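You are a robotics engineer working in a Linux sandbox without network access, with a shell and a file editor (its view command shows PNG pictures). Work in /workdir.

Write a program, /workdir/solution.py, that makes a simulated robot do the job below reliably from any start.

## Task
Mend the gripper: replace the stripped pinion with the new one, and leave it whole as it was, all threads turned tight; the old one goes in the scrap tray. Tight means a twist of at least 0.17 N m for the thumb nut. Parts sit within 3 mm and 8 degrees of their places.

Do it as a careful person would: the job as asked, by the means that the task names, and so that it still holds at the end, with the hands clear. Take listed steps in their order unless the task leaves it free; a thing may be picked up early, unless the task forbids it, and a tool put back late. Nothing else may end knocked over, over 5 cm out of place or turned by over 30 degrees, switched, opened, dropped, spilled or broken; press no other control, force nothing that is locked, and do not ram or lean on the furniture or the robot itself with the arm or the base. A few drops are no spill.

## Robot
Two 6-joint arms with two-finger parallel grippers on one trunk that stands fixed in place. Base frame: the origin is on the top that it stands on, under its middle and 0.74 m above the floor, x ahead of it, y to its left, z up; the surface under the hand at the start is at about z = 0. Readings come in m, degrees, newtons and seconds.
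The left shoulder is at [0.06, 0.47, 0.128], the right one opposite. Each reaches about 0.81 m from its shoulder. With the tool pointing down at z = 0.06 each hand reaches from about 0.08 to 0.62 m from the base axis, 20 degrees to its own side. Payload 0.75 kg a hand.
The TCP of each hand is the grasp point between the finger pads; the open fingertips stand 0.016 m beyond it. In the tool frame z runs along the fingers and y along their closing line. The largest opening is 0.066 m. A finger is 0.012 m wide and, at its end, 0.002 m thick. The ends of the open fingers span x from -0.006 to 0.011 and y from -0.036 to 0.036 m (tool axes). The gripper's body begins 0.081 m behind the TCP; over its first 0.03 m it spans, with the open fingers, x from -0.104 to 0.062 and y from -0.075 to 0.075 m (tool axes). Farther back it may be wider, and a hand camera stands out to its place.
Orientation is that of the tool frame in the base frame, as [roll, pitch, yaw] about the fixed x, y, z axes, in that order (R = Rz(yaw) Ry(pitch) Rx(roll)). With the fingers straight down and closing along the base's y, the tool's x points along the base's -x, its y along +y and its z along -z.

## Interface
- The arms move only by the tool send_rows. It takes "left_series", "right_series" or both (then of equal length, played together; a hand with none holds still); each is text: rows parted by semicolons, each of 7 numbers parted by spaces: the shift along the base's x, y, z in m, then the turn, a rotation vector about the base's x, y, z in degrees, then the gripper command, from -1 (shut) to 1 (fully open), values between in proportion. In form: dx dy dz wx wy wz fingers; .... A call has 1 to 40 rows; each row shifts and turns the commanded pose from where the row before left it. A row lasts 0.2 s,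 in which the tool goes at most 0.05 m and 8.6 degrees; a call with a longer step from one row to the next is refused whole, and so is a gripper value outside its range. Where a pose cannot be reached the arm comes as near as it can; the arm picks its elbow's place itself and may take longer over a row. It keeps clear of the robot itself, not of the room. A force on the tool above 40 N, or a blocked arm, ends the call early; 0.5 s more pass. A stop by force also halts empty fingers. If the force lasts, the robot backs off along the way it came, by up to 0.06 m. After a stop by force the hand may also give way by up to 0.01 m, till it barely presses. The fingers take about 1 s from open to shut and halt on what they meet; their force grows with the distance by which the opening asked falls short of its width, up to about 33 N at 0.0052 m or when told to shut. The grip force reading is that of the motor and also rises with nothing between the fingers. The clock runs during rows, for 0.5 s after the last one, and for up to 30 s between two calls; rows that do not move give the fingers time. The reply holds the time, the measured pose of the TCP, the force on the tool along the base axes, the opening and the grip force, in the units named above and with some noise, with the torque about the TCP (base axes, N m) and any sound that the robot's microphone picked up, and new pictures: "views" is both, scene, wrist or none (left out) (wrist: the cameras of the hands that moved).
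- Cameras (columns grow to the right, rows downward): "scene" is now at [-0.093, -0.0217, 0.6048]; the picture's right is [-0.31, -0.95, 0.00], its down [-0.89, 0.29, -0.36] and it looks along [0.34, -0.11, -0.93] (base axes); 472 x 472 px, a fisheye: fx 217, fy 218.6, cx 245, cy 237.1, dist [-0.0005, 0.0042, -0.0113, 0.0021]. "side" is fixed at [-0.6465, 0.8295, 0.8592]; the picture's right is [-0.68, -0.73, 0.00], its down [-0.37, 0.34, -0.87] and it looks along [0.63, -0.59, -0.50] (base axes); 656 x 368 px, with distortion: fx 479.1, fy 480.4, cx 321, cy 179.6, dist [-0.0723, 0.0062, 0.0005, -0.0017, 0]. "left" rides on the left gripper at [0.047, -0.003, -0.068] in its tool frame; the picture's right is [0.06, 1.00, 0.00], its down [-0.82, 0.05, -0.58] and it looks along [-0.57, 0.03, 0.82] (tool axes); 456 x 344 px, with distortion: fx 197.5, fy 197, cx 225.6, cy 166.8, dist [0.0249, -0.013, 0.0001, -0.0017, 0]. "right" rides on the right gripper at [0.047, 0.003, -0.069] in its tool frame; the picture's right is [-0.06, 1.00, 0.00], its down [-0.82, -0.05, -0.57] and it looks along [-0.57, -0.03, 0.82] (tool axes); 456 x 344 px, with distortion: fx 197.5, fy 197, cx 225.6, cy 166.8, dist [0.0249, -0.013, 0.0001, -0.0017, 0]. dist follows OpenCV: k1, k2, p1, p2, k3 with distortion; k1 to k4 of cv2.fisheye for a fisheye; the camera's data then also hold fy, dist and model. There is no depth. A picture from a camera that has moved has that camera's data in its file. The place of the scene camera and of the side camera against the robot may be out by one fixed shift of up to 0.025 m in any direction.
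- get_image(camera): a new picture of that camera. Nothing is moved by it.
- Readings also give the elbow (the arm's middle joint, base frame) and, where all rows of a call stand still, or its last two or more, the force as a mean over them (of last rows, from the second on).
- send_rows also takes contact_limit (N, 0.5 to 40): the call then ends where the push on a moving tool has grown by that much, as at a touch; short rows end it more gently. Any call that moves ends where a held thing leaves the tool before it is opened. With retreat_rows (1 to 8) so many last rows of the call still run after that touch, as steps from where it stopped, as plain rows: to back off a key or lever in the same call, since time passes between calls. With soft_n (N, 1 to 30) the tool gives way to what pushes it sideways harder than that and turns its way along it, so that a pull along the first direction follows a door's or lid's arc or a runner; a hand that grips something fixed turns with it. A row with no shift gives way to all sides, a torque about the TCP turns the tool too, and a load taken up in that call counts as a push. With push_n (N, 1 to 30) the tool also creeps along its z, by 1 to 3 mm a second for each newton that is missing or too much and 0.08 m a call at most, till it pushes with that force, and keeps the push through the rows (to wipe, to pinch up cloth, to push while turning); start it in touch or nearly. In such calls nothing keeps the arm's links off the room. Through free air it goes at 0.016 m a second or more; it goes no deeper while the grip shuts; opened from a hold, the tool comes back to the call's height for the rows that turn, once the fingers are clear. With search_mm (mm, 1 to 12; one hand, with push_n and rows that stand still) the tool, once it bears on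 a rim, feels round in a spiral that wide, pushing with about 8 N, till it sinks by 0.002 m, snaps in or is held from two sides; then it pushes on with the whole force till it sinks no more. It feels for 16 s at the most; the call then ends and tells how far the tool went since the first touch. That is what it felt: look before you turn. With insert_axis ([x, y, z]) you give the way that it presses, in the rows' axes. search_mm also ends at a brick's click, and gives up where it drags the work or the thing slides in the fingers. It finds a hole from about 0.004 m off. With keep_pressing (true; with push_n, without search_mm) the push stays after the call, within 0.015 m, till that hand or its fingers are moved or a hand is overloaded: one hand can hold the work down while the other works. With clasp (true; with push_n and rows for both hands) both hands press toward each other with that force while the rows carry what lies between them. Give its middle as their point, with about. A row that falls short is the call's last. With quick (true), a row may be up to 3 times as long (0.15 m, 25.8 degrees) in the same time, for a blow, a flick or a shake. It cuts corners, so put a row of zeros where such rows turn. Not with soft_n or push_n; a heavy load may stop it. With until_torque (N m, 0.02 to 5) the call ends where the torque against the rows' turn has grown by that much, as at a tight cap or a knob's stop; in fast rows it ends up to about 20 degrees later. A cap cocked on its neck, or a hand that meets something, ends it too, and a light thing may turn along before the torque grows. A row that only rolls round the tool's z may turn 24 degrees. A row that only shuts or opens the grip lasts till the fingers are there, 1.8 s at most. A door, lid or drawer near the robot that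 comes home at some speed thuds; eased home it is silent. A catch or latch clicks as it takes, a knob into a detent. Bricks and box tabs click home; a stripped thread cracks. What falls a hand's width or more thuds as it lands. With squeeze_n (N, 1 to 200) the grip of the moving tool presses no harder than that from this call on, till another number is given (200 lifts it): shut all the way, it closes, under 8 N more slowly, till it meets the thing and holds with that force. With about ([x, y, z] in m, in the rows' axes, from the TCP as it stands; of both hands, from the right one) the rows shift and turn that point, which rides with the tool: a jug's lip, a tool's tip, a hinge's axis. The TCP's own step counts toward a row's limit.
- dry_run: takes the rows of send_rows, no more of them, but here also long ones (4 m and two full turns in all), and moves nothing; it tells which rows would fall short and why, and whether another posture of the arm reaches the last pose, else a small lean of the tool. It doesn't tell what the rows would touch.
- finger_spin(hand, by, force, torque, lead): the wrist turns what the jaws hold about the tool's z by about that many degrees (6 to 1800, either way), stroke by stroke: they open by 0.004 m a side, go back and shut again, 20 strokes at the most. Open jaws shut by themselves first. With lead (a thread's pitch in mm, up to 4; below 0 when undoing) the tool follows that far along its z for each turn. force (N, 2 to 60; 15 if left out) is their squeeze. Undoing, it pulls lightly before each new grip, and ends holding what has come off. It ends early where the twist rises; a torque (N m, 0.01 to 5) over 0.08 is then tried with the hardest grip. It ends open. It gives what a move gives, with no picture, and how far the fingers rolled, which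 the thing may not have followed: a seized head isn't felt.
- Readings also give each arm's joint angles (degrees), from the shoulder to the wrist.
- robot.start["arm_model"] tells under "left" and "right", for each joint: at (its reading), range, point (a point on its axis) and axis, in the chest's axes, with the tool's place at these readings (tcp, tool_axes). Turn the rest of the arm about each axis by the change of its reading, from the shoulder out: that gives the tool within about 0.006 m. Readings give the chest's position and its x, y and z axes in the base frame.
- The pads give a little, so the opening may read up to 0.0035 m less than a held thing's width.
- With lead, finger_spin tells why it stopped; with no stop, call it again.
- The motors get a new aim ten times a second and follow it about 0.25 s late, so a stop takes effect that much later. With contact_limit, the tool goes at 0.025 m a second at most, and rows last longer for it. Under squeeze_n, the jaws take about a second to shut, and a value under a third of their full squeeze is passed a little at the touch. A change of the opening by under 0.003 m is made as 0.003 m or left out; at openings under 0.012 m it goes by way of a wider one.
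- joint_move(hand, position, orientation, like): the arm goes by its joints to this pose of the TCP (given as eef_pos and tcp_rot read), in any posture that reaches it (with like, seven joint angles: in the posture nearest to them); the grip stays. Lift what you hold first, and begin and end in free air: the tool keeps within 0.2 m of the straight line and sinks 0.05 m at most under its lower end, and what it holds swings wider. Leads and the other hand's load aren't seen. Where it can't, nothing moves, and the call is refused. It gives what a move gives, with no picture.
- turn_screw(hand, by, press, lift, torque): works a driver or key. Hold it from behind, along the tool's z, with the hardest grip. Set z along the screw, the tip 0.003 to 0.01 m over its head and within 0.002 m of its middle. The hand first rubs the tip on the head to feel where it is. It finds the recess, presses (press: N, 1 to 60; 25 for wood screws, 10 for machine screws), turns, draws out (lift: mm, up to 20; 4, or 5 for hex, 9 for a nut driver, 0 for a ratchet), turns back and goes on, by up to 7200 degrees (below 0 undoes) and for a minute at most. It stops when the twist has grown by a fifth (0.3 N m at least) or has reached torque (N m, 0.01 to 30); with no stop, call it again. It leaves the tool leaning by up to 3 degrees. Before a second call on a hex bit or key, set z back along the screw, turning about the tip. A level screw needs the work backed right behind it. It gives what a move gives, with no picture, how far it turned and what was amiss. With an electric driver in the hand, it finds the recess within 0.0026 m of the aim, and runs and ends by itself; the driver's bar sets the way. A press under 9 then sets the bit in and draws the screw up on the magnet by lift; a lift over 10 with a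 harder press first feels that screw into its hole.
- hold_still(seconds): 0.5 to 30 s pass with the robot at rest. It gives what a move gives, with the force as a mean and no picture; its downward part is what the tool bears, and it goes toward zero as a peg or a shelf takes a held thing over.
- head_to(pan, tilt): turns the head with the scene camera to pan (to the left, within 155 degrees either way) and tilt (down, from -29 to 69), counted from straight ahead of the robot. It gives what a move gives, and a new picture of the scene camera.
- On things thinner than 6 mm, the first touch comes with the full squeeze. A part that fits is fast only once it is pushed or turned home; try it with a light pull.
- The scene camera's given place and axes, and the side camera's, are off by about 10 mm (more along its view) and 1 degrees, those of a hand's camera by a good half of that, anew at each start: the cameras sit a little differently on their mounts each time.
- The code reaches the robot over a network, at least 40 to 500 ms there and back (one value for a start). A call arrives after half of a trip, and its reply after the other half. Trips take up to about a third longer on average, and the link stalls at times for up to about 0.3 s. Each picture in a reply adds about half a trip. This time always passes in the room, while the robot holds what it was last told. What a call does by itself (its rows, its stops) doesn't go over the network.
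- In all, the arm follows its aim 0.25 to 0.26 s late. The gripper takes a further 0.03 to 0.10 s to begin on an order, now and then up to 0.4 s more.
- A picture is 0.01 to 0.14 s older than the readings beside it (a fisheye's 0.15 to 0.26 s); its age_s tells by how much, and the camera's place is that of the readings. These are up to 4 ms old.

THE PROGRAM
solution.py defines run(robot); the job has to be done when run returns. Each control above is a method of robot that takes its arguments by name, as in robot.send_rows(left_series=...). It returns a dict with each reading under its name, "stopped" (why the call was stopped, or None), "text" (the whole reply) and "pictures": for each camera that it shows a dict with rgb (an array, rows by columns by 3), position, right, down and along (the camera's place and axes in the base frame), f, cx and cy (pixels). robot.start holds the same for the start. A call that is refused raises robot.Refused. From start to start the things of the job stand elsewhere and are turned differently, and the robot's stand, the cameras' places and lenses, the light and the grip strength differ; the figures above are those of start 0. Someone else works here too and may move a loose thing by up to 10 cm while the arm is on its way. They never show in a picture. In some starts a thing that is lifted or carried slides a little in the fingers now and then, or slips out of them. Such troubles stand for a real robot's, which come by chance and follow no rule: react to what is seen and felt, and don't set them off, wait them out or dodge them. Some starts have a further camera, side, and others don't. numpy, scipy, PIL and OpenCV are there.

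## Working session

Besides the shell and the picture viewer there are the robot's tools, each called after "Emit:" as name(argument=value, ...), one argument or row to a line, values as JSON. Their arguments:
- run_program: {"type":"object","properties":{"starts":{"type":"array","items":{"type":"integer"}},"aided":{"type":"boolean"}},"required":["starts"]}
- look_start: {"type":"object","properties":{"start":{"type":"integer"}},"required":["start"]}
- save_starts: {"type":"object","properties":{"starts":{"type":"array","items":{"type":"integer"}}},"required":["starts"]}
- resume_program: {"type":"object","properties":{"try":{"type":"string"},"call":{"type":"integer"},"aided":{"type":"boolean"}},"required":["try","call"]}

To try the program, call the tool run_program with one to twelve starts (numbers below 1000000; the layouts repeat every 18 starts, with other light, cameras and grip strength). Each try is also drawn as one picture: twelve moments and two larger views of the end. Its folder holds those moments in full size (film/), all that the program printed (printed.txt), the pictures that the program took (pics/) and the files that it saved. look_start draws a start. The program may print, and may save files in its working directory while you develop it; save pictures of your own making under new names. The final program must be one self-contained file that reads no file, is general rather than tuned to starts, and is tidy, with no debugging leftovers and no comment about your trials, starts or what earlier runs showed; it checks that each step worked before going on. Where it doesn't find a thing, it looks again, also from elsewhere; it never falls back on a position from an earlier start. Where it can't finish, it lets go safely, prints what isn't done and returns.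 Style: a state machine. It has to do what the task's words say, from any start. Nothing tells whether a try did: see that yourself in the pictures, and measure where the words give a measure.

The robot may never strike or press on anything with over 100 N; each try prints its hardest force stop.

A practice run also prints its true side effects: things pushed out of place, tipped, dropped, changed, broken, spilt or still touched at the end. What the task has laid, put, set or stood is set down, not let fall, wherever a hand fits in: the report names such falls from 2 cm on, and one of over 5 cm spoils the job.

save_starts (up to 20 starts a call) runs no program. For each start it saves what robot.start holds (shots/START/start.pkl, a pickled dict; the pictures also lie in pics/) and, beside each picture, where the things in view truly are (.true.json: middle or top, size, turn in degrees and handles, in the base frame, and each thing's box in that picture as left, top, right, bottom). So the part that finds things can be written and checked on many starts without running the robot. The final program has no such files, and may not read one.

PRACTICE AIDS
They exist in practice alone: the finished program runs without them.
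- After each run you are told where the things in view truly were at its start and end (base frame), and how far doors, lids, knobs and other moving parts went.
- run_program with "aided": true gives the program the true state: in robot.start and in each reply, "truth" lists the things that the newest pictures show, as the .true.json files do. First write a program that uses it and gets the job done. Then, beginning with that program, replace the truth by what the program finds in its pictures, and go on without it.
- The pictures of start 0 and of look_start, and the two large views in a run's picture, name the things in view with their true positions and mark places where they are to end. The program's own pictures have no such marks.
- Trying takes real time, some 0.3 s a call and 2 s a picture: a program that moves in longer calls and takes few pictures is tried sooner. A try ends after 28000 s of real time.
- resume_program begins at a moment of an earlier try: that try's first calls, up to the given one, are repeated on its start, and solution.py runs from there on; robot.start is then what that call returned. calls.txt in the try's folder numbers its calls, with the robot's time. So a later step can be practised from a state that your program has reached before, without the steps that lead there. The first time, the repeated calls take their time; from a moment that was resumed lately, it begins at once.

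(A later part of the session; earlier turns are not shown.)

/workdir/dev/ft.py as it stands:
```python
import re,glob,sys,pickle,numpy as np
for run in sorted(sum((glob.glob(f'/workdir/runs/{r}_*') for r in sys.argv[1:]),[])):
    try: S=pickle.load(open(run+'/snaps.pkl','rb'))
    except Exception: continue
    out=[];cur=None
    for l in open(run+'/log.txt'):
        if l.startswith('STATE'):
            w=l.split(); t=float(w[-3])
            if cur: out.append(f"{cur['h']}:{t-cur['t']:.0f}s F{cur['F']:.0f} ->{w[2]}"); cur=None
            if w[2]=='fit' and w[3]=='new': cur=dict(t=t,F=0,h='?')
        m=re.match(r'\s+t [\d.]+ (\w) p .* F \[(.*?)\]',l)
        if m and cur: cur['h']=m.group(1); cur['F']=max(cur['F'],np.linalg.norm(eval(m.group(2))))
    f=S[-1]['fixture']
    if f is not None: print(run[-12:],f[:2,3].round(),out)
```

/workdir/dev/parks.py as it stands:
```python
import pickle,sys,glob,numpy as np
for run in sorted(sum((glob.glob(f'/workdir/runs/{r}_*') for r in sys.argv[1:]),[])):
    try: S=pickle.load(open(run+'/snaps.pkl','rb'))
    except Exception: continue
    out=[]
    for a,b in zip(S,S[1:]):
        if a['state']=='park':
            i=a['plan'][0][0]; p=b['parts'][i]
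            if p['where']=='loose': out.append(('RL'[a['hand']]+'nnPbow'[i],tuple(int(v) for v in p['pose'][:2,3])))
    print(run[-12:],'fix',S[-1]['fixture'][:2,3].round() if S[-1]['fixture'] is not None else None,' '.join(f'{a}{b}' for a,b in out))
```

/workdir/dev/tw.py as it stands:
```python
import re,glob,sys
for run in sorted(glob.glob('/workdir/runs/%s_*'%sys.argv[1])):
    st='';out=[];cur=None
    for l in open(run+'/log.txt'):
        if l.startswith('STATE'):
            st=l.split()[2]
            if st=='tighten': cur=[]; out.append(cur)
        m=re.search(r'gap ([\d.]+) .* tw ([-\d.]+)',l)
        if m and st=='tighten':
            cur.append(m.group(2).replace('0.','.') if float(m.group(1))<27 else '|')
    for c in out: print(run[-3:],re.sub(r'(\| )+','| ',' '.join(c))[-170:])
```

Emit:
run_program(
  starts=[504,514,518,519,522,532,536,537,505,506,507,508],
  aided=true,
)

```text
start 504: the program ran to its end; ended at 1983 s after 1132 calls; force stops 0; side effects: none; picture: runs/029_start504/film.png
truly, at the start (base frame, m): new pinion middle [0.196, 0.231, 0.01], turned -20.0 degrees; bridge plate middle [0.14, -0.07, 0.11], turned -90.0 degrees; thumb nut middle [0.104, -0.07, 0.124], turned -90.0 degrees; thumb nut middle [0.176, -0.07, 0.124], turned -90.0 degrees; stripped pinion middle [0.14, -0.07, 0.084], turned -90.0 degrees; scrap tray top [0.082, -0.23, 0.004], turned -118.0 degrees; light switch rocker middle [0.586, -0.586, 0.453], turned to 7.0 degrees (shut -7.0, open 7.0); second light switch rocker middle [0.586, -0.613, 0.453], turned to 7.0 degrees (shut -7.0, open 7.0); leaflet middle [0.431, -0.004, 0.133], turned -80.0 degrees; scrap tray middle [0.082, -0.23, 0.016], turned -118.0 degrees
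truly, at the end (base frame, m): new pinion middle [0.14, -0.07, 0.084], turned -65.0 degrees; brass bush middle [0.14, -0.07, 0.1], turned -21.0 degrees; bridge plate middle [0.139, -0.071, 0.11], turned -90.0 degrees; thumb nut middle [0.104, -0.07, 0.124], turned -56.0 degrees; thumb nut middle [0.176, -0.07, 0.124], turned 134.0 degrees; stripped pinion middle [0.083, -0.228, 0.014], turned -31.0 degrees; scrap tray top [0.082, -0.23, 0.004], turned -118.0 degrees; scrap tray middle [0.082, -0.23, 0.016], turned -118.0 degrees; peg stand middle [0.16, 0.17, 0.012], turned -90.0 degrees; light switch rocker middle [0.586, -0.586, 0.453], turned to 7.0 degrees (shut -7.0, open 7.0); second light switch rocker middle [0.586, -0.613, 0.453], turned to 7.0 degrees (shut -7.0, open 7.0)
truly, parts that move: light switch rocker turns from -7 (shut) to 7 (open) degrees: 7 at the start, 7 to 7 on the way, 7 at the end; second light switch rocker turns from -7 (shut) to 7 (open) degrees: 7 at the start, 7 to 7 on the way, 7 at the end
left 0 looks 154 calls 1132 real 1546 cpu 58

start 514: the program ran to its end; ended at 2023 s after 1151 calls; force stops 0; side effects: none; picture: runs/029_start514/film.png
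truly, at the start (base frame, m): new pinion middle [0.139, 0.24, 0.01], turned -126.0 degrees; bridge plate middle [0.14, -0.07, 0.11], turned -90.0 degrees; thumb nut middle [0.104, -0.07, 0.124], turned -90.0 degrees; thumb nut middle [0.176, -0.07, 0.124], turned -90.0 degrees; scrap tray top [0.185, -0.271, 0.004], turned -78.0 degrees; scrap tray middle [0.185, -0.271, 0.016], turned -78.0 degrees; leaflet middle [0.345, 0.036, 0.133], turned -91.0 degrees; light switch rocker middle [0.586, -0.586, 0.453], turned to 7.0 degrees (shut -7.0, open 7.0)
truly, at the end (base frame, m): new pinion middle [0.14, -0.07, 0.084], turned -65.0 degrees; bridge plate middle [0.14, -0.07, 0.11], turned -90.0 degrees; thumb nut middle [0.104, -0.07, 0.124], turned -74.0 degrees; thumb nut middle [0.176, -0.07, 0.124], turned 145.0 degrees; stripped pinion middle [0.185, -0.267, 0.014], turned -51.0 degrees; scrap tray top [0.185, -0.27, 0.004], turned -78.0 degrees; scrap tray middle [0.185, -0.27, 0.016], turned -78.0 degrees; peg stand middle [0.16, 0.17, 0.012], turned -90.0 degrees; light switch rocker middle [0.586, -0.586, 0.453], turned to 7.0 degrees (shut -7.0, open 7.0); second light switch rocker middle [0.586, -0.613, 0.453], turned to 7.0 degrees (shut -7.0, open 7.0)
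truly, parts that move: light switch rocker turns from -7 (shut) to 7 (open) degrees: 7 at the start, 7 to 7 on the way, 7 at the end; second light switch rocker turns from -7 (shut) to 7 (open) degrees: 7 at the start, 7 to 7 on the way, 7 at the end
left 0 looks 151 calls 1151 real 1621 cpu 59

start 518: the program ran to its end; ended at 2454 s after 1385 calls; force stops 0; side effects: none; picture: runs/029_start518/film.png
truly, at the start (base frame, m): new pinion middle [0.172, 0.264, 0.01], turned 22.0 degrees; bridge plate middle [0.14, -0.07, 0.11], turned -90.0 degrees; thumb nut middle [0.104, -0.07, 0.124], turned -90.0 degrees; thumb nut middle [0.176, -0.07, 0.124], turned -90.0 degrees; scrap tray top [0.048, -0.27, 0.004], turned -86.0 degrees; scrap tray middle [0.048, -0.27, 0.016], turned -86.0 degrees
truly, at the end (base frame, m): new pinion middle [0.14, -0.07, 0.084], turned 64.0 degrees; bridge plate middle [0.141, -0.071, 0.11], turned -90.0 degrees; thumb nut middle [0.104, -0.07, 0.124], turned -108.0 degrees; thumb nut middle [0.176, -0.07, 0.124], turned 149.0 degrees; stripped pinion middle [0.047, -0.269, 0.014], turned 11.0 degrees; scrap tray top [0.048, -0.27, 0.004], turned -86.0 degrees; scrap tray middle [0.048, -0.27, 0.016], turned -86.0 degrees; peg stand middle [0.16, 0.17, 0.012], turned -90.0 degrees; light switch rocker middle [0.586, -0.586, 0.453], turned to 7.0 degrees (shut -7.0, open 7.0); second light switch rocker middle [0.586, -0.613, 0.453], turned to 7.0 degrees (shut -7.0, open 7.0)
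truly, parts that move: light switch rocker turns from -7 (shut) to 7 (open) degrees: 7 at the start, 7 to 7 on the way, 7 at the end; second light switch rocker turns from -7 (shut) to 7 (open) degrees: 7 at the start, 7 to 7 on the way, 7 at the end
park: the right arm was stopped: stopped in row 9 (right hand): the held thing left the tool; the commanded pose is now the measured one
pick_up: the bridge plate isn't where it was
left 0 looks 205 calls 1385 real 1882 cpu 127

start 519: the program ran to its end; ended at 2441 s after 1176 calls; force stops 0; side effects: none; picture: runs/029_start519/film.png
truly, at the start (base frame, m): new pinion middle [0.229, 0.228, 0.01], turned -108.0 degrees; bridge plate middle [0.14, -0.07, 0.11], turned -90.0 degrees; thumb nut middle [0.104, -0.07, 0.124], turned -90.0 degrees; thumb nut middle [0.176, -0.07, 0.124], turned -90.0 degrees; scrap tray top [0.04, -0.23, 0.004], turned -114.0 degrees; leaflet middle [0.417, -0.05, 0.133], turned -81.0 degrees; scrap tray middle [0.04, -0.23, 0.016], turned -114.0 degrees; light switch rocker middle [0.586, -0.586, 0.453], turned to 7.0 degrees (shut -7.0, open 7.0)
truly, at the end (base frame, m): new pinion middle [0.14, -0.07, 0.084], turned -65.0 degrees; bridge plate middle [0.14, -0.069, 0.11], turned -90.0 degrees; thumb nut middle [0.104, -0.07, 0.124], turned -44.0 degrees; thumb nut middle [0.176, -0.07, 0.124], turned 150.0 degrees; stripped pinion middle [0.038, -0.231, 0.014], turned -48.0 degrees; scrap tray top [0.04, -0.229, 0.004], turned -114.0 degrees; peg stand middle [0.16, 0.17, 0.012], turned -90.0 degrees; light switch rocker middle [0.586, -0.586, 0.453], turned to 7.0 degrees (shut -7.0, open 7.0); scrap tray middle [0.04, -0.229, 0.016],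 turned -114.0 degrees; second light switch rocker middle [0.586, -0.613, 0.453], turned to 7.0 degrees (shut -7.0, open 7.0)
truly, parts that move: light switch rocker turns from -7 (shut) to 7 (open) degrees: 7 at the start, 7 to 7 on the way, 7 at the end; second light switch rocker turns from -7 (shut) to 7 (open) degrees: 7 at the start, 7 to 7 on the way, 7 at the end
pick_up: the bridge plate isn't where it was
left 0 looks 157 calls 1176 real 1866 cpu 76

start 522: the program ran to its end; ended at 2453 s after 1206 calls; force stops 0; side effects: none; picture: runs/029_start522/film.png
truly, at the start (base frame, m): new pinion middle [0.196, 0.231, 0.01], turned -20.0 degrees; bridge plate middle [0.14, -0.07, 0.11], turned -90.0 degrees; thumb nut middle [0.104, -0.07, 0.124], turned -90.0 degrees; thumb nut middle [0.176, -0.07, 0.124], turned -90.0 degrees; stripped pinion middle [0.14, -0.07, 0.084], turned -90.0 degrees; scrap tray top [0.082, -0.23, 0.004], turned -118.0 degrees; scrap tray middle [0.082, -0.23, 0.016], turned -118.0 degrees; leaflet middle [0.431, -0.005, 0.133], turned -80.0 degrees; light switch rocker middle [0.586, -0.586, 0.453], turned to 7.0 degrees (shut -7.0, open 7.0)
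truly, at the end (base frame, m): new pinion middle [0.14, -0.07, 0.084], turned 12.0 degrees; brass bush middle [0.14, -0.07, 0.1], turned -84.0 degrees; bridge plate middle [0.14, -0.07, 0.11], turned -90.0 degrees; thumb nut middle [0.104, -0.07, 0.124], turned -89.0 degrees; thumb nut middle [0.176, -0.07, 0.124], turned 133.0 degrees; stripped pinion middle [0.082, -0.228, 0.014], turned -30.0 degrees; scrap tray top [0.082, -0.23, 0.004], turned -118.0 degrees; scrap tray middle [0.082, -0.23, 0.016], turned -118.0 degrees; peg stand middle [0.16, 0.17, 0.012], turned -90.0 degrees; light switch rocker middle [0.586, -0.586, 0.453], turned to 7.0 degrees (shut -7.0, open 7.0); second light switch rocker middle [0.586, -0.613, 0.453], turned to 7.0 degrees (shut -7.0, open 7.0)
truly, parts that move: light switch rocker turns from -7 (shut) to 7 (open) degrees: 7 at the start, 7 to 7 on the way, 7 at the end; second light switch rocker turns from -7 (shut) to 7 (open) degrees: 7 at the start, 7 to 7 on the way, 7 at the end
left 0 looks 173 calls 1206 real 1812 cpu 65

start 532: the program ran to its end; ended at 2516 s after 1303 calls; force stops 0; side effects: none; picture: runs/029_start532/film.png
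truly, at the start (base frame, m): new pinion middle [0.139, 0.24, 0.01], turned -126.0 degrees; bridge plate middle [0.14, -0.07, 0.11], turned -90.0 degrees; thumb nut middle [0.104, -0.07, 0.124], turned -90.0 degrees; thumb nut middle [0.176, -0.07, 0.124], turned -90.0 degrees; stripped pinion middle [0.14, -0.07, 0.084], turned -90.0 degrees; scrap tray top [0.185, -0.271, 0.004], turned -78.0 degrees; scrap tray middle [0.185, -0.271, 0.016], turned -78.0 degrees; light switch rocker middle [0.586, -0.586, 0.453], turned to 7.0 degrees (shut -7.0, open 7.0); second light switch rocker middle [0.586, -0.613, 0.453], turned to 7.0 degrees (shut -7.0, open 7.0); leaflet middle [0.345, 0.036, 0.133], turned -91.0 degrees
truly, at the end (base frame, m): new pinion middle [0.14, -0.07, 0.084], turned -14.0 degrees; bridge plate middle [0.141, -0.069, 0.11], turned -90.0 degrees; thumb nut middle [0.104, -0.07, 0.124], turned -51.0 degrees; thumb nut middle [0.176, -0.07, 0.124], turned 112.0 degrees; stripped pinion middle [0.184, -0.269, 0.014], turned -130.0 degrees; scrap tray top [0.185, -0.27, 0.004], turned -78.0 degrees; scrap tray middle [0.185, -0.27, 0.016], turned -78.0 degrees; peg stand middle [0.16, 0.17, 0.012], turned -90.0 degrees; light switch rocker middle [0.586, -0.586, 0.453], turned to 7.0 degrees (shut -7.0, open 7.0); second light switch rocker middle [0.586, -0.613, 0.453], turned to 7.0 degrees (shut -7.0, open 7.0)
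truly, parts that move: light switch rocker turns from -7 (shut) to 7 (open) degrees: 7 at the start, 7 to 7 on the way, 7 at the end; second light switch rocker turns from -7 (shut) to 7 (open) degrees: 7 at the start, 7 to 7 on the way, 7 at the end
left 0 looks 170 calls 1303 real 2022 cpu 314

start 536: the program ran to its end; ended at 1998 s after 1130 calls; force stops 0; side effects: none; picture: runs/029_start536/film.png
truly, at the start (base frame, m): new pinion middle [0.172, 0.264, 0.01], turned 22.0 degrees; bridge plate middle [0.14, -0.07, 0.11], turned -90.0 degrees; thumb nut middle [0.104, -0.07, 0.124], turned -90.0 degrees; thumb nut middle [0.176, -0.07, 0.124], turned -90.0 degrees; scrap tray top [0.048, -0.27, 0.004], turned -86.0 degrees; leaflet middle [0.339, 0.021, 0.133], turned -98.0 degrees; scrap tray middle [0.048, -0.27, 0.016], turned -86.0 degrees; light switch rocker middle [0.586, -0.586, 0.453], turned to 7.0 degrees (shut -7.0, open 7.0)
truly, at the end (base frame, m): new pinion middle [0.14, -0.07, 0.084], turned 64.0 degrees; bridge plate middle [0.14, -0.069, 0.11], turned -90.0 degrees; thumb nut middle [0.104, -0.07, 0.124], turned -71.0 degrees; thumb nut middle [0.176, -0.07, 0.124], turned 12.0 degrees; stripped pinion middle [0.049, -0.267, 0.014], turned -1.0 degrees; scrap tray top [0.048, -0.27, 0.004], turned -86.0 degrees; scrap tray middle [0.048, -0.27, 0.016], turned -86.0 degrees; peg stand middle [0.16, 0.17, 0.012], turned -90.0 degrees; light switch rocker middle [0.586, -0.586, 0.453], turned to 7.0 degrees (shut -7.0, open 7.0); second light switch rocker middle [0.586, -0.613, 0.453], turned to 7.0 degrees (shut -7.0, open 7.0)
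truly, parts that move: light switch rocker turns from -7 (shut) to 7 (open) degrees: 7 at the start, 7 to 7 on the way, 7 at the end; second light switch rocker turns from -7 (shut) to 7 (open) degrees: 7 at the start, 7 to 7 on the way, 7 at the end
left 0 looks 156 calls 1130 real 1562 cpu 59

start 537: the program ran to its end; ended at 2137 s after 1119 calls; force stops 0; side effects: none; picture: runs/029_start537/film.png
truly, at the start (base frame, m): new pinion middle [0.229, 0.228, 0.01], turned -108.0 degrees; bridge plate middle [0.14, -0.07, 0.11], turned -90.0 degrees; thumb nut middle [0.104, -0.07, 0.124], turned -90.0 degrees; thumb nut middle [0.176, -0.07, 0.124], turned -90.0 degrees; stripped pinion middle [0.14, -0.07, 0.084], turned -90.0 degrees; scrap tray top [0.04, -0.23, 0.004], turned -114.0 degrees; leaflet middle [0.417, -0.05, 0.133], turned -81.0 degrees
truly, at the end (base frame, m): new pinion middle [0.14, -0.07, 0.084], turned -65.0 degrees; bridge plate middle [0.14, -0.071, 0.11], turned -89.0 degrees; thumb nut middle [0.104, -0.07, 0.124], turned -67.0 degrees; thumb nut middle [0.176, -0.07, 0.124], turned 177.0 degrees; stripped pinion middle [0.036, -0.231, 0.014], turned -129.0 degrees; scrap tray top [0.04, -0.229, 0.004], turned -114.0 degrees; peg stand middle [0.16, 0.17, 0.012], turned -90.0 degrees; light switch rocker middle [0.586, -0.586, 0.453], turned to 7.0 degrees (shut -7.0, open 7.0); scrap tray middle [0.04, -0.229, 0.016], turned -114.0 degrees; second light switch rocker middle [0.586, -0.613, 0.453], turned to 7.0 degrees (shut -7.0, open 7.0)
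truly, parts that move: light switch rocker turns from -7 (shut) to 7 (open) degrees: 7 at the start, 7 to 7 on the way, 7 at the end; second light switch rocker turns from -7 (shut) to 7 (open) degrees: 7 at the start, 7 to 7 on the way, 7 at the end
left 0 looks 156 calls 1119 real 1630 cpu 61

start 505: the program ran to its end; ended at 2389 s after 1238 calls; force stops 0; side effects: none; picture: runs/029_start505/film.png
truly, at the start (base frame, m): new pinion middle [0.26, 0.109, 0.01], turned -78.0 degrees; bridge plate middle [0.14, 0.03, 0.11], turned -90.0 degrees; thumb nut middle [0.104, 0.03, 0.124], turned -90.0 degrees; thumb nut middle [0.176, 0.03, 0.124], turned -90.0 degrees; scrap tray top [0.153, -0.272, 0.004], turned -56.0 degrees; leaflet middle [0.44, 0.159, 0.133], turned -102.0 degrees; scrap tray middle [0.153, -0.272, 0.016], turned -56.0 degrees; peg stand middle [0.16, 0.27, 0.012], turned -90.0 degrees
truly, at the end (base frame, m): new pinion middle [0.14, 0.03, 0.084], turned -63.0 degrees; bridge plate middle [0.141, 0.031, 0.11], turned -90.0 degrees; thumb nut middle [0.104, 0.03, 0.124], turned -92.0 degrees; thumb nut middle [0.176, 0.03, 0.124], turned 137.0 degrees; stripped pinion middle [0.154, -0.271, 0.014], turned -50.0 degrees; scrap tray top [0.153, -0.271, 0.004], turned -56.0 degrees; scrap tray middle [0.153, -0.271, 0.016], turned -56.0 degrees; peg stand middle [0.16, 0.27, 0.012], turned -90.0 degrees; light switch rocker middle [0.586, -0.486, 0.453], turned to 7.0 degrees (shut -7.0, open 7.0); leaflet middle [0.44, 0.159, 0.133], turned -102.0 degrees; second light switch rocker middle [0.586, -0.513, 0.453], turned to 7.0 degrees (shut -7.0, open 7.0)
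truly, parts that move: light switch rocker turns from -7 (shut) to 7 (open) degrees: 7 at the start, 7 to 7 on the way, 7 at the end; second light switch rocker turns from -7 (shut) to 7 (open) degrees: 7 at the start, 7 to 7 on the way, 7 at the end
pick_up: the near thumb nut isn't where it was
left 0 looks 166 calls 1238 real 1780 cpu 121

start 506: the program ran to its end; ended at 2296 s after 1184 calls; force stops 0; side effects: none; picture: runs/029_start506/film.png
truly, at the start (base frame, m): new pinion middle [0.291, 0.056, 0.017], turned 42.0 degrees; bridge plate middle [0.19, -0.02, 0.11], turned -90.0 degrees; thumb nut middle [0.154, -0.02, 0.124], turned -90.0 degrees; thumb nut middle [0.226, -0.02, 0.124], turned -90.0 degrees; scrap tray top [0.103, -0.177, 0.004], turned -121.0 degrees; peg stand middle [0.274, 0.108, 0.012], turned -106.0 degrees; leaflet middle [0.49, 0.021, 0.133], turned -98.0 degrees; scrap tray middle [0.103, -0.177, 0.016], turned -121.0 degrees
truly, at the end (base frame, m): new pinion middle [0.19, -0.02, 0.084], turned 66.0 degrees; bridge plate middle [0.191, -0.02, 0.11], turned -90.0 degrees; thumb nut middle [0.154, -0.02, 0.124], turned 114.0 degrees; thumb nut middle [0.226, -0.02, 0.124], turned 117.0 degrees; stripped pinion middle [0.103, -0.173, 0.014], turned -49.0 degrees; scrap tray top [0.103, -0.176, 0.004], turned -121.0 degrees; scrap tray middle [0.103, -0.176, 0.016], turned -121.0 degrees; peg stand middle [0.274, 0.108, 0.012], turned -106.0 degrees; light switch rocker middle [0.636, -0.536, 0.453], turned to 7.0 degrees (shut -7.0, open 7.0); second light switch rocker middle [0.636, -0.563, 0.453], turned to 7.0 degrees (shut -7.0, open 7.0)
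truly, parts that move: light switch rocker turns from -7 (shut) to 7 (open) degrees: 7 at the start, 7 to 7 on the way, 7 at the end; second light switch rocker turns from -7 (shut) to 7 (open) degrees: 7 at the start, 7 to 7 on the way, 7 at the end
left 0 looks 162 calls 1184 real 1750 cpu 92

start 507: the program ran to its end; ended at 2096 s after 1215 calls; force stops 0; side effects: none; picture: runs/029_start507/film.png
truly, at the start (base frame, m): new pinion middle [0.286, 0.071, 0.01], turned 100.0 degrees; bridge plate middle [0.19, -0.02, 0.11], turned -90.0 degrees; thumb nut middle [0.154, -0.02, 0.124], turned -90.0 degrees; thumb nut middle [0.226, -0.02, 0.124], turned -90.0 degrees; scrap tray top [0.3, -0.323, 0.004], turned -98.0 degrees; scrap tray middle [0.3, -0.323, 0.016], turned -98.0 degrees; leaflet middle [0.49, -0.075, 0.133], turned -94.0 degrees; peg stand middle [0.21, 0.22, 0.012], turned -90.0 degrees
truly, at the end (base frame, m): new pinion middle [0.19, -0.02, 0.084], turned 13.0 degrees; brass bush middle [0.19, -0.02, 0.1], turned -45.0 degrees; bridge plate middle [0.19, -0.02, 0.11], turned -90.0 degrees; thumb nut middle [0.154, -0.02, 0.124], turned -155.0 degrees; thumb nut middle [0.226, -0.02, 0.124], turned 56.0 degrees; stripped pinion middle [0.298, -0.322, 0.014], turned -60.0 degrees; scrap tray top [0.3, -0.323, 0.004], turned -98.0 degrees; scrap tray middle [0.3, -0.323, 0.016], turned -98.0 degrees; peg stand middle [0.21, 0.22, 0.012], turned -90.0 degrees; light switch rocker middle [0.636, -0.536, 0.453], turned to 7.0 degrees (shut -7.0, open 7.0); second light switch rocker middle [0.636, -0.563, 0.453], turned to 7.0 degrees (shut -7.0, open 7.0)
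truly, parts that move: light switch rocker turns from -7 (shut) to 7 (open) degrees: 7 at the start, 7 to 7 on the way, 7 at the end; second light switch rocker turns from -7 (shut) to 7 (open) degrees: 7 at the start, 7 to 7 on the way, 7 at the end
pick_up: the near thumb nut isn't where it was
left 0 looks 167 calls 1215 real 1683 cpu 83

start 508: the program ran to its end; ended at 2294 s after 1214 calls; force stops 0; side effects: none; picture: runs/029_start508/film.png
truly, at the start (base frame, m): new pinion middle [0.238, 0.217, 0.01], turned 164.0 degrees; bridge plate middle [0.14, 0.03, 0.11], turned -90.0 degrees; thumb nut middle [0.104, 0.03, 0.124], turned -90.0 degrees; thumb nut middle [0.176, 0.03, 0.124], turned -90.0 degrees; scrap tray top [0.152, -0.21, 0.004], turned -116.0 degrees; leaflet middle [0.392, 0.046, 0.133], turned -87.0 degrees; scrap tray middle [0.152, -0.21, 0.016], turned -116.0 degrees; peg stand middle [0.16, 0.27, 0.012], turned -90.0 degrees
truly, at the end (base frame, m): new pinion middle [0.14, 0.03, 0.084], turned -63.0 degrees; brass bush middle [0.14, 0.03, 0.1], turned 88.0 degrees; bridge plate middle [0.141, 0.031, 0.11], turned -90.0 degrees; thumb nut middle [0.104, 0.03, 0.124], turned 174.0 degrees; thumb nut middle [0.176, 0.03, 0.124], turned 1.0 degrees; stripped pinion middle [0.153, -0.208, 0.014], turned -49.0 degrees; scrap tray top [0.152, -0.21, 0.004], turned -116.0 degrees; peg stand middle [0.16, 0.27, 0.012], turned -90.0 degrees; scrap tray middle [0.152, -0.21, 0.016], turned -116.0 degrees; light switch rocker middle [0.586, -0.486, 0.453], turned to 7.0 degrees (shut -7.0, open 7.0); second light switch rocker middle [0.586, -0.513, 0.453], turned to 7.0 degrees (shut -7.0, open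 7.0); leaflet middle [0.392, 0.046, 0.133], turned -87.0 degrees
truly, parts that move: light switch rocker turns from -7 (shut) to 7 (open) degrees: 7 at the start, 7 to 7 on the way, 7 at the end; second light switch rocker turns from -7 (shut) to 7 (open) degrees: 7 at the start, 7 to 7 on the way, 7 at the end
left 0 looks 163 calls 1214 real 1751 cpu 68
```

```bash
cd /workdir; export OPENBLAS_NUM_THREADS=1; python3 dev/ft.py 029; python3 dev/tw.py 029; python3 dev/parks.py 029
```

```text
029_start504 [140. -68.] ['l:76s F38 ->release']
029_start505 [139.  32.] ['l:56s F16 ->release']
029_start506 [184.  -7.] ['l:53s F20 ->release']
029_start507 [185. -19.] ['l:52s F27 ->release']
029_start508 [131.  39.] ['l:62s F20 ->release']
029_start514 [140. -72.] ['l:63s F33 ->release']
029_start518 [141. -75.] ['l:54s F29 ->release']
029_start519 [131. -70.] ['l:85s F30 ->release']
029_start522 [141. -68.] ['l:256s F38 ->release']
029_start532 [140. -72.] ['l:74s F32 ->release']
029_start536 [142. -74.] ['l:58s F31 ->release']
029_start537 [133. -69.] ['l:92s F33 ->release']
504 .00 | .00 .20 .22 .31 .27 .35 .31 .35 .39 .45
504 .02 | .10 .21 .23 .33 .26 .27 .21 .17 .15 .03 .36 .35 .35 .37 .42 .42
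505 -.02 | .00 .19 .22 .27 .33 .37 .35 .37 .43 .45
505 -.05 | -.02 .19 .22 .26 .27 .28 .32 .26 .25 .18 .09 .29 .34 .37 .40 .44
506 -.00 | -.02 .23 .32 .32 .32 .28 .20 .18 .16 .13 .22 .37 .40 .40
506 .03 | .07 .17 .16 .21 .25 .31 .33 .29 .23 .22 .18 .13 .06 .43 .37 .43 .44
507 .06 | -.06 .18 .17 .26 .29 .31 .31 .35 .37 .44 .51
507 -.06 | -.03 .15 .18 .22 .28 .23 .35 .33 .36 .42 .44
508 .01 | .03 .25 .35 .28 .37 .44 .47
508 -.01 | .01 .40 .38 .38 .32 .32 .20 .18 .09 .32 .48 .54
514 -.02 | .06 .29 .26 .31 .32 .36 .43 .38 .32 .30 .30 .21 .21 .09 .32 .43 .52
514 .01 | .01 .16 .15 .22 .27 .33 .33 .35 .40 .46
518 -.00 | -.02 .20 .24 .33 .36 .35 .40 .38
518 -.03 | .01 .26 .23 .26 .37 .34 .34 .39 .42 .46
519 -.01 | -.02 .27 .30 .34 .38 .40 .43
519 -.00 | -.01 .29 .27 .27 .25 .20 .08 .24 .29 .41 .40
522 -.01 | .01 .28 .26 .18 .07 .34 .36 .43 .42
522 -.01 | .01 .25 .30 .34 .26 .18 .22 .19 .15 .15 .25 .32 .35 .42 .46
532 -.02 | .01 .16 .19 .25 .25 .27 .27 .31 .22 .24 .18 .12 .20 .32 .34 .41 .43
532 -.02 | .07 .25 .32 .30 .30 .23 .26 .24 .11 .22 .36 .32 .41 .39
536 .02 | .08 .30 .27 .25 .25 .16 .11 .22 .37 .34 .35 .41 .43
536 -.00 | .12 .13 .21 .31 .33 .33 .37 .41 .44
537 -.02 | -.03 .26 .27 .33 .34 .35 .40 .50
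537 .03 | -.01 .19 .24 .25 .31 .38 .30 .40 .40
029_start504 fix [140. -68.] Rn(224, -239) Rn(258, -314) RP(306, -415) Rb(347, -319)
029_start505 fix [139.  32.] Rn(202, -119) Rn(112, -144) RP(308, -162) Rb(298, -265)
029_start506 fix [184.  -7.] Rn(249, -165) Rn(217, -223) RP(324, -243) Rb(236, -292) Lw(143, 145)
029_start507 fix [185. -19.] Rn(113, -166) Rn(225, -177) RP(170, -261) Rb(314, -173) Rn(129, -163)
029_start508 fix [131.  39.] Rn(233, -100) Rn(280, -231) RP(267, -324) Rb(63, -112)
029_start514 fix [140. -72.] Rn(324, -268) Rn(70, -219) RP(349, -375) Rb(311, -469)
029_start518 fix [141. -75.] Rn(192, -252) Rn(263, -311) RP(380, -352) Rb(284, -386) Rn(181, -252) Rn(188, -254) Rn(186, -261) Rn(184, -256)
029_start519 fix [131. -70.] Rn(175, -237) Rn(266, -269) RP(295, -372) Rb(200, -316)
029_start522 fix [141. -68.] Rn(230, -238) Rn(260, -315) RP(372, -371) Rb(198, -299)
029_start532 fix [140. -72.] Rn(317, -272) Rn(68, -218) RP(315, -405) Rb(307, -509)
029_start536 fix [142. -74.] Rn(197, -240) Rn(267, -291) RP(300, -391) Rb(206, -313)
029_start537 fix [133. -69.] Rn(171, -244) Rn(251, -287) RP(302, -392) Rb(188, -325)
```

View /workdir/runs/029_start506/film.png

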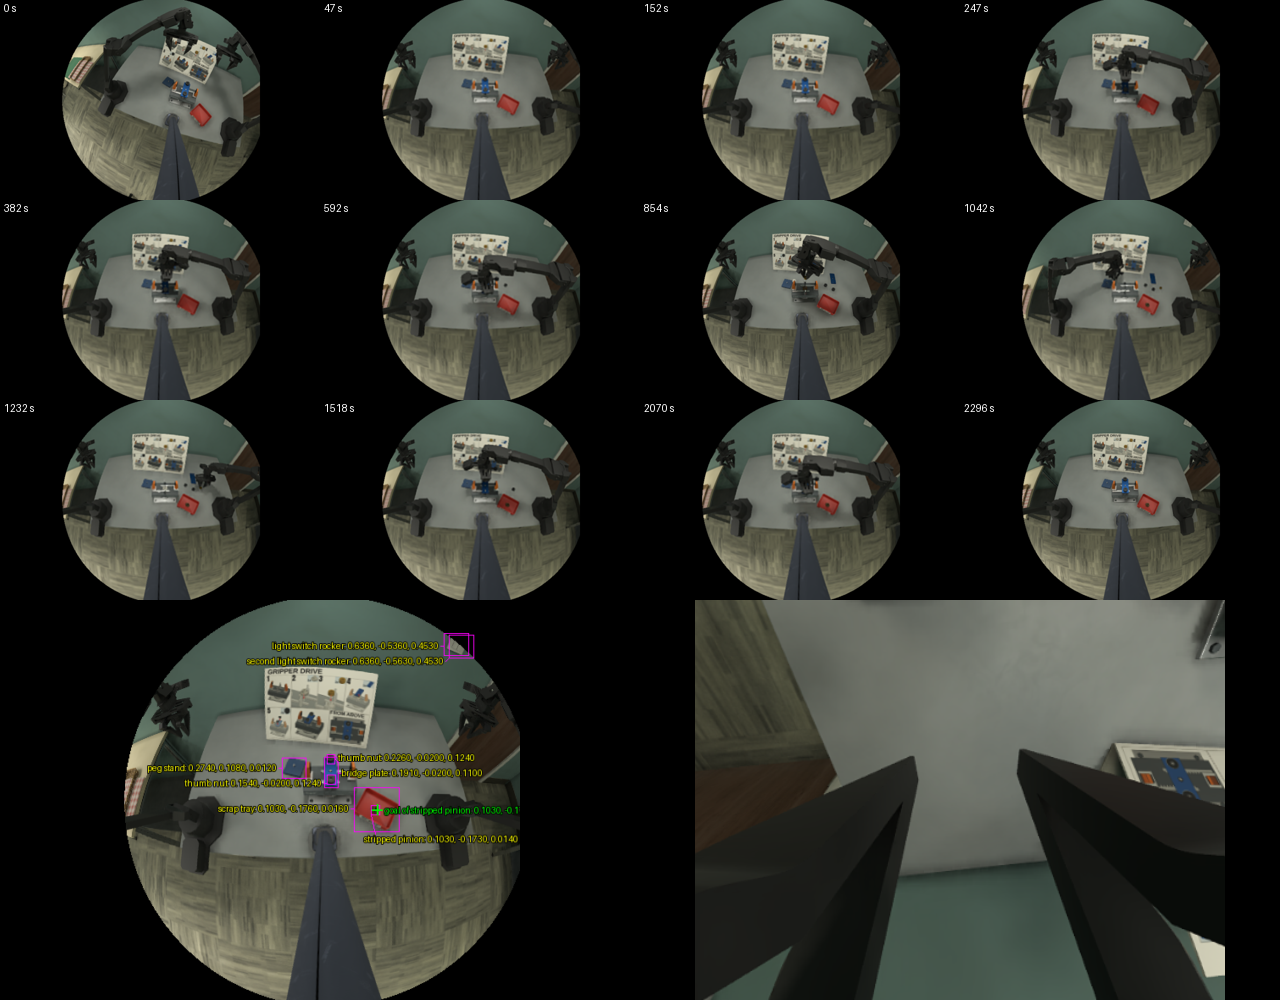

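```bash
cd /workdir; for s in 518 532 507; do echo == $s; grep -E '^STATE|TROUBLE' runs/029_start$s/log.txt | awk '{$1="";print}' | cut -c1-70 | tail -42 | paste -sd'|' | sed 's/ calls [0-9]*//g'; done
```

```text
== 518
 38 fit bush seat t 1050.2| 39 release bush seat t 1091.4| 40 pick_up bridge plate seat t 1100.9| pick_up Trouble("the bridge plate isn't where it was")| 41 recover bridge plate seat t 1126.3| 42 locate bridge plate seat t 1136.2| 43 pick_up bridge plate seat t 1136.2| 44 lift bridge plate seat t 1193.4| 45 carry bridge plate seat t 1198.8| 46 fit bridge plate seat t 1198.8| 47 release bridge plate seat t 1251.2| 48 pick_up far thumb nut seat t 1260.2| 49 lift far thumb nut seat t 1289.7| 50 carry far thumb nut seat t 1295.1| 51 fit far thumb nut seat t 1295.1| 52 screw far thumb nut seat t 1323.3| 53 tighten far thumb nut seat t 1586.9| 54 release far thumb nut seat t 1607.8| 55 pick_up near thumb nut seat t 1615.7| 56 lift near thumb nut seat t 1652.3| 57 carry near thumb nut seat t 1657.7| 58 park near thumb nut seat t 1657.7| 59 pick_up near thumb nut seat t 1720.7| 60 lift near thumb nut seat t 1758.3| 61 carry near thumb nut seat t 1763.8| 62 park near thumb nut seat t 1763.8| 63 pick_up near thumb nut seat t 1834.2| 64 lift near thumb nut seat t 1869.5| 65 carry near thumb nut seat t 1875.0| 66 park near thumb nut seat t 1875.0| 67 pick_up near thumb nut seat t 1940.0| 68 lift near thumb nut seat t 1987.3| 69 carry near thumb nut seat t 1992.8| 70 park near thumb nut seat t 1992.8| 71 pick_up near thumb nut seat t 2062.6| 72 lift near thumb nut seat t 2102.7| 73 carry near thumb nut seat t 2108.1| 74 fit near thumb nut seat t 2108.1| 75 screw near thumb nut seat t 2136.1| 76 tighten near thumb nut seat t 2414.9| 77 release near thumb nut seat t 2437.3|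 78 finish t 2445.3
== 532
 12 take_off bridge plate loose t 997.7| 13 lift bridge plate loose t 1021.7| 14 carry bridge plate loose t 1031.9| 15 park bridge plate loose t 1031.9| 16 take_off bush loose t 1069.0| 17 lift bush loose t 1098.6| 18 carry bush loose t 1110.4| 19 park bush loose t 1110.4| 20 take_off stripped pinion tray t 1150.4| 21 lift stripped pinion tray t 1185.0| 22 carry stripped pinion tray t 1201.7| 23 scrap stripped pinion tray t 1201.7| 24 pick_up new pinion seat t 1243.3| 25 lift new pinion seat t 1289.1| 26 carry new pinion seat t 1294.5| 27 fit new pinion seat t 1294.5| 28 release new pinion seat t 1369.0| 29 pick_up bush seat t 1378.3| 30 lift bush seat t 1417.6| 31 carry bush seat t 1423.0| 32 fit bush seat t 1423.0| 33 release bush seat t 1468.7| 34 pick_up bridge plate seat t 1478.2| 35 lift bridge plate seat t 1507.8| 36 carry bridge plate seat t 1513.2| 37 fit bridge plate seat t 1513.2| 38 release bridge plate seat t 1549.6| 39 pick_up far thumb nut seat t 1558.6| 40 lift far thumb nut seat t 1598.4| 41 carry far thumb nut seat t 1603.8| 42 fit far thumb nut seat t 1603.8| 43 screw far thumb nut seat t 1645.4| 44 tighten far thumb nut seat t 2010.0| 45 release far thumb nut seat t 2045.5| 46 pick_up near thumb nut seat t 2054.4| 47 lift near thumb nut seat t 2084.8| 48 carry near thumb nut seat t 2090.2| 49 fit near thumb nut seat t 2090.2| 50 screw near thumb nut seat t 2120.8| 51 tighten near thumb nut seat t 2470.9| 52 release near thumb nut seat t 2499.3| 53 finish t 2507.4
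== 507
 20 take_off stripped pinion tray t 804.1| 21 lift stripped pinion tray t 829.4| 22 carry stripped pinion tray t 845.8| 23 scrap stripped pinion tray t 845.8| 24 pick_up new pinion seat t 888.6| 25 lift new pinion seat t 929.5| 26 carry new pinion seat t 934.9| 27 fit new pinion seat t 934.9| 28 release new pinion seat t 986.9| 29 pick_up bush seat t 996.8| 30 lift bush seat t 1039.1| 31 carry bush seat t 1044.5| 32 fit bush seat t 1044.5| 33 release bush seat t 1084.7| 34 pick_up bridge plate seat t 1093.5| 35 lift bridge plate seat t 1120.4| 36 carry bridge plate seat t 1125.7| 37 fit bridge plate seat t 1125.7| 38 release bridge plate seat t 1167.1| 39 pick_up far thumb nut seat t 1175.7| 40 lift far thumb nut seat t 1207.5| 41 carry far thumb nut seat t 1212.8| 42 fit far thumb nut seat t 1212.8| 43 screw far thumb nut seat t 1247.5| 44 tighten far thumb nut seat t 1531.5| 45 release far thumb nut seat t 1554.6| 46 pick_up near thumb nut seat t 1562.3| pick_up Trouble("the near thumb nut isn't where it was")| 47 recover near thumb nut seat t 1583.8| 48 locate near thumb nut seat t 1593.3| 49 pick_up near thumb nut seat t 1593.3| 50 lift near thumb nut seat t 1660.2| 51 carry near thumb nut seat t 1665.5| 52 park near thumb nut seat t 1665.5| 53 pick_up near thumb nut seat t 1702.4| 54 lift near thumb nut seat t 1738.5| 55 carry near thumb nut seat t 1743.8| 56 fit near thumb nut seat t 1743.8| 57 screw near thumb nut seat t 1778.7| 58 tighten near thumb nut seat t 2053.3| 59 release near thumb nut seat t 2079.4| 60 finish t 2087.1
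```

```bash
cd /workdir; awk '/^STATE 55 /,/^STATE 74 /' runs/029_start518/log.txt | grep -v '^    t ' | sed "s/('[^']*', \[[0-9, -]*\], [^)]*)/&/g" | awk '/truth/{ match($0, /\(.thumb nut., \[[0-9]+, -[0-9][0-9][0-9][^)]*\)/); print "      T " substr($0,RSTART,RLENGTH); next} {print}' | cut -c1-190 | grep -v 'track ' | head -130
```

```text
STATE 55 pick_up near thumb nut seat t 1615.7 calls 918
  look 139 right t 1631.8
      T ('thumb nut', [270, -300, 11], 129.0, 57)
    see_again near thumb nut True [((0.86), np.int64(128))] 1 at [ 265.25 -300.88    2.32] tilt 4.6 yaw 89.4 0.1s
  look 140 right t 1635.4
      T ('thumb nut', [270, -300, 11], 129.0, 57)
    see_again near thumb nut True [((0.73), np.int64(107))] 1 at [ 266.46 -302.56    2.82] tilt 9.2 yaw 89.4 0.1s
  look 141 right t 1639.8
      T ('thumb nut', [270, -300, 11], 129.0, 57)
    see_again near thumb nut True [((0.65), np.int64(94))] 1 at [ 268.67 -304.09    2.44] tilt 18.0 yaw 87.7 0.1s
  look 142 right t 1643.8
      T ('thumb nut', [270, -300, 11], 129.0, 57)
    see_again near thumb nut True [((0.63), np.int64(107))] 1 at [ 269.96 -306.06    1.76] tilt 25.1 yaw 85.5 0.1s
  look 143 right t 1647.7
      T ('thumb nut', [270, -300, 11], 129.0, 57)
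    see_again near thumb nut True [((0.47), np.int64(80))] 1 at [ 272.36 -309.09    0.94] tilt 30.8 yaw 78.0 0.1s
STATE 56 lift near thumb nut seat t 1652.3 calls 941
STATE 57 carry near thumb nut seat t 1657.7 calls 944
  look 144 right t 1657.7
      T ('thumb nut', [267, -302, 37], 129.0, 57)
    see_hold near thumb nut True [((0.55), np.int64(88)), ((0.31), np.int64(48))] 2 hold [-5.2  -0.24 21.69] [ 13.8  -14.66 -81.06] 0.0s
STATE 58 park near thumb nut seat t 1657.7 calls 945
  look 145 scene
  look 146 right t 1674.3
      T ('thumb nut', [181, -249, 54], 74.0, 38)
    see_hold near thumb nut True [((0.51), np.int64(65)), ((0.48), np.int64(67))] 2 hold [-7.53  0.   23.19] [ 16.65 -17.57 -79.96] 0.0s
  look 147 right t 1693.8
      T ('thumb nut', [175, -256, 12], 131.0, 90)
    see_again near thumb nut False [((0.09), np.int64(13))] 1 at [ 179.66 -248.7     2.92] tilt 0.5 yaw 29.6 0.1s
  look 148 right t 1707.3
      T ('thumb nut', [175, -256, 12], 131.0, 90)
    spot near thumb nut True [((0.7), np.int64(139)), ((0.7), np.int64(134)), ((0.7), np.int64(142))] 486 at [ 180.27 -252.01   14.85] tilt 92.2 yaw 137.2 5.7s
  look 149 right t 1720.7
      T ('thumb nut', [175, -256, 12], 131.0, 90)
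    spot near thumb nut True [((0.63), np.int64(134)), ((0.63), np.int64(134)), ((0.62), np.int64(133))] 445 at [ 181.67 -252.51   13.3 ] tilt 90.4 yaw 131.1 5.7s
STATE 59 pick_up near thumb nut seat t 1720.7 calls 979
  look 150 right t 1732.4
      T ('thumb nut', [175, -256, 12], 131.0, 90)
    see_again near thumb nut True [((0.69), np.int64(136))] 1 at [ 179.11 -252.05   16.81] tilt 93.8 yaw 133.4 0.1s
  look 151 right t 1741.5
      T ('thumb nut', [175, -256, 12], 131.0, 90)
    see_again near thumb nut True [((0.74), np.int64(158))] 1 at [ 182.97 -254.17   11.38] tilt 90.4 yaw 131.5 0.1s
  look 152 right t 1746.2
      T ('thumb nut', [175, -256, 12], 131.0, 90)
    see_again near thumb nut True [((0.76), np.int64(157))] 1 at [ 183.31 -253.61   10.9 ] tilt 87.7 yaw 130.7 0.1s
  look 153 right t 1750.2
      T ('thumb nut', [175, -256, 12], 131.0, 90)
    see_again near thumb nut True [((0.79), np.int64(160))] 1 at [ 183.32 -253.38   11.61] tilt 87.9 yaw 130.7 0.1s
  look 154 right t 1753.8
      T ('thumb nut', [175, -256, 12], 131.0, 90)
    see_again near thumb nut True [((0.79), np.int64(154))] 1 at [ 183.19 -253.67   12.43] tilt 89.5 yaw 130.9 0.1s
STATE 60 lift near thumb nut seat t 1758.3 calls 1000
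STATE 61 carry near thumb nut seat t 1763.8 calls 1003
  look 155 right t 1763.8
      T ('thumb nut', [174, -259, 38], 129.0, 89)
    see_hold near thumb nut True [((0.7), np.int64(97))] 1 hold [-13.8   -0.03  15.55] [ 52.71 -66.51 -63.16] 0.0s
STATE 62 park near thumb nut seat t 1763.8 calls 1004
  look 156 scene
  look 157 right t 1780.8
      T ('thumb nut', [192, -254, 54], -20.0, 41)
    see_hold near thumb nut True [((0.82), np.int64(112))] 1 hold [-13.86  -0.05  15.64] [ 52.89 -66.5  -62.95] 0.0s
  look 158 right t 1814.1
      T ('thumb nut', [181, -243, 12], 46.0, 90)
    spot near thumb nut True [((0.76), np.int64(172)), ((0.76), np.int64(151)), ((0.75), np.int64(150))] 588 at [ 187.24 -253.81   13.73] tilt 90.5 yaw -134.2 7.3s
  look 159 right t 1834.2
      T ('thumb nut', [181, -243, 12], 46.0, 90)
    spot near thumb nut True [((0.62), np.int64(130)), ((0.61), np.int64(129)), ((0.61), np.int64(129))] 369 at [ 188.   -254.     11.53] tilt 90.8 yaw -134.3 5.5s
STATE 63 pick_up near thumb nut seat t 1834.2 calls 1038
  look 160 right t 1847.6
      T ('thumb nut', [181, -243, 12], 46.0, 90)
    see_again near thumb nut True [((0.66), np.int64(130))] 1 at [ 186.03 -253.59   15.34] tilt 93.1 yaw -134.0 0.1s
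  look 161 right t 1855.1
      T ('thumb nut', [181, -243, 12], 46.0, 90)
    see_again near thumb nut True [((0.68), np.int64(146))] 1 at [ 187.6  -254.33   11.73] tilt 90.1 yaw -134.1 0.1s
  look 162 right t 1859.8
      T ('thumb nut', [181, -243, 12], 46.0, 90)
    see_again near thumb nut True [((0.66), np.int64(141))] 1 at [ 188.28 -254.19   10.61] tilt 89.2 yaw -133.3 0.1s
  look 163 right t 1863.9
      T ('thumb nut', [181, -243, 12], 46.0, 90)
    see_again near thumb nut True [((0.66), np.int64(139))] 1 at [ 188.89 -254.25   10.82] tilt 88.6 yaw -133.8 0.1s
  look 164 right t 1867.5
      T ('thumb nut', [181, -243, 12], 46.0, 90)
    see_again near thumb nut True [((0.65), np.int64(133))] 1 at [ 188.96 -253.99   12.09] tilt 89.4 yaw -134.0 0.1s
STATE 64 lift near thumb nut seat t 1869.5 calls 1058
STATE 65 carry near thumb nut seat t 1875.0 calls 1061
  look 165 right t 1875.0
      T ('thumb nut', [181, -248, 37], 47.0, 90)
    see_hold near thumb nut True [((0.68), np.int64(102))] 1 hold [-14.39  -0.21  10.92] [-80.82 -62.86  81.47] 0.0s
STATE 66 park near thumb nut seat t 1875.0 calls 1062
  look 166 scene
  look 167 right t 1890.7
      T ('thumb nut', [187, -252, 55], -43.0, 52)
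    see_hold near thumb nut True [((0.69), np.int64(103))] 1 hold [-14.43  -0.16  10.99] [-80.94 -62.01  80.99] 0.0s
  look 168 right t 1927.6
      T ('thumb nut', [184, -250, 11], -42.0, 57)
    spot near thumb nut True [((0.79), np.int64(159)), ((0.78), np.int64(158)), ((0.78), np.int64(159))] 451 at [ 185.16 -261.23    2.97] tilt 54.3 yaw 16.5 4.8s
  look 169 right t 1940.0
      T ('thumb nut', [184, -250, 11], -42.0, 57)
    spot near thumb nut True [((0.78), np.int64(158)), ((0.77), np.int64(157)), ((0.77), np.int64(156))] 263 at [ 186.1  -261.92    5.46] tilt 56.0 yaw -142.3 3.1s
STATE 67 pick_up near thumb nut seat t 1940.0 calls 1097
  look 170 right t 1955.6
      T ('thumb nut', [184, -250, 11], -42.0, 57)
    see_again near thumb nut True [((0.82), np.int64(173))] 1 at [ 185.53 -260.72    3.55] tilt 55.6 yaw -141.5 0.1s
  look 171 right t 1967.9
      T ('thumb nut', [184, -250, 11], -42.0, 57)
    see_again near thumb nut True [((0.91), np.int64(171))] 1 at [ 185.92 -263.22    4.52] tilt 56.1 yaw -142.8 0.1s
  look 172 right t 1972.3
      T ('thumb nut', [184, -250, 11], -42.0, 57)
    see_again near thumb nut True [((0.8), np.int64(142))] 1 at [ 186.58 -263.45    5.27] tilt 56.5 yaw -143.6 0.1s
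  look 173 right t 1976.4
      T ('thumb nut', [184, -250, 11], -42.0, 57)
    see_again near thumb nut True [((0.82), np.int64(143))] 1 at [ 187.19 -263.35    5.5 ] tilt 56.8 yaw -143.9 0.1s
  look 174 right t 1980.0
      T ('thumb nut', [184, -250, 11], -42.0, 57)
    see_again near thumb nut True [((0.75), np.int64(128))] 1 at [ 187.37 -262.73    5.98] tilt 57.2 yaw -144.4 0.1s
STATE 68 lift near thumb nut seat t 1987.3 calls 1122
STATE 69 carry near thumb nut seat t 1992.8 calls 1125
  look 175 right t 1992.8
      T ('thumb nut', [182, -252, 36], -41.0, 57)
    see_hold near thumb nut True [((0.74), np.int64(96))] 1 hold [-11.68   0.14  21.42] [-20.8  -47.23  43.13] 0.0s
STATE 70 park near thumb nut seat t 1992.8 calls 1126
  look 176 scene
  look 177 right t 2008.3
      T ('thumb nut', [183, -253, 54], -44.0, 12)
    see_hold near thumb nut True [((0.76), np.int64(91))] 1 hold [-12.26  -0.1   20.98] [-21.71 -50.79  43.8 ] 0.0s
  look 178 right t 2043.2
      T ('thumb nut', [184, -252, 10], -40.0, 0)
    spot near thumb nut True [((1.0), np.int64(148)), ((1.0), np.int64(146)), ((1.0), np.int64(144))] 653 at [ 183.9  -255.73    5.5 ] tilt 4.9 yaw -155.9 6.6s
  look 179 right t 2062.6
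      T ('thumb nut', [184, -252, 10], -40.0, 0)
```

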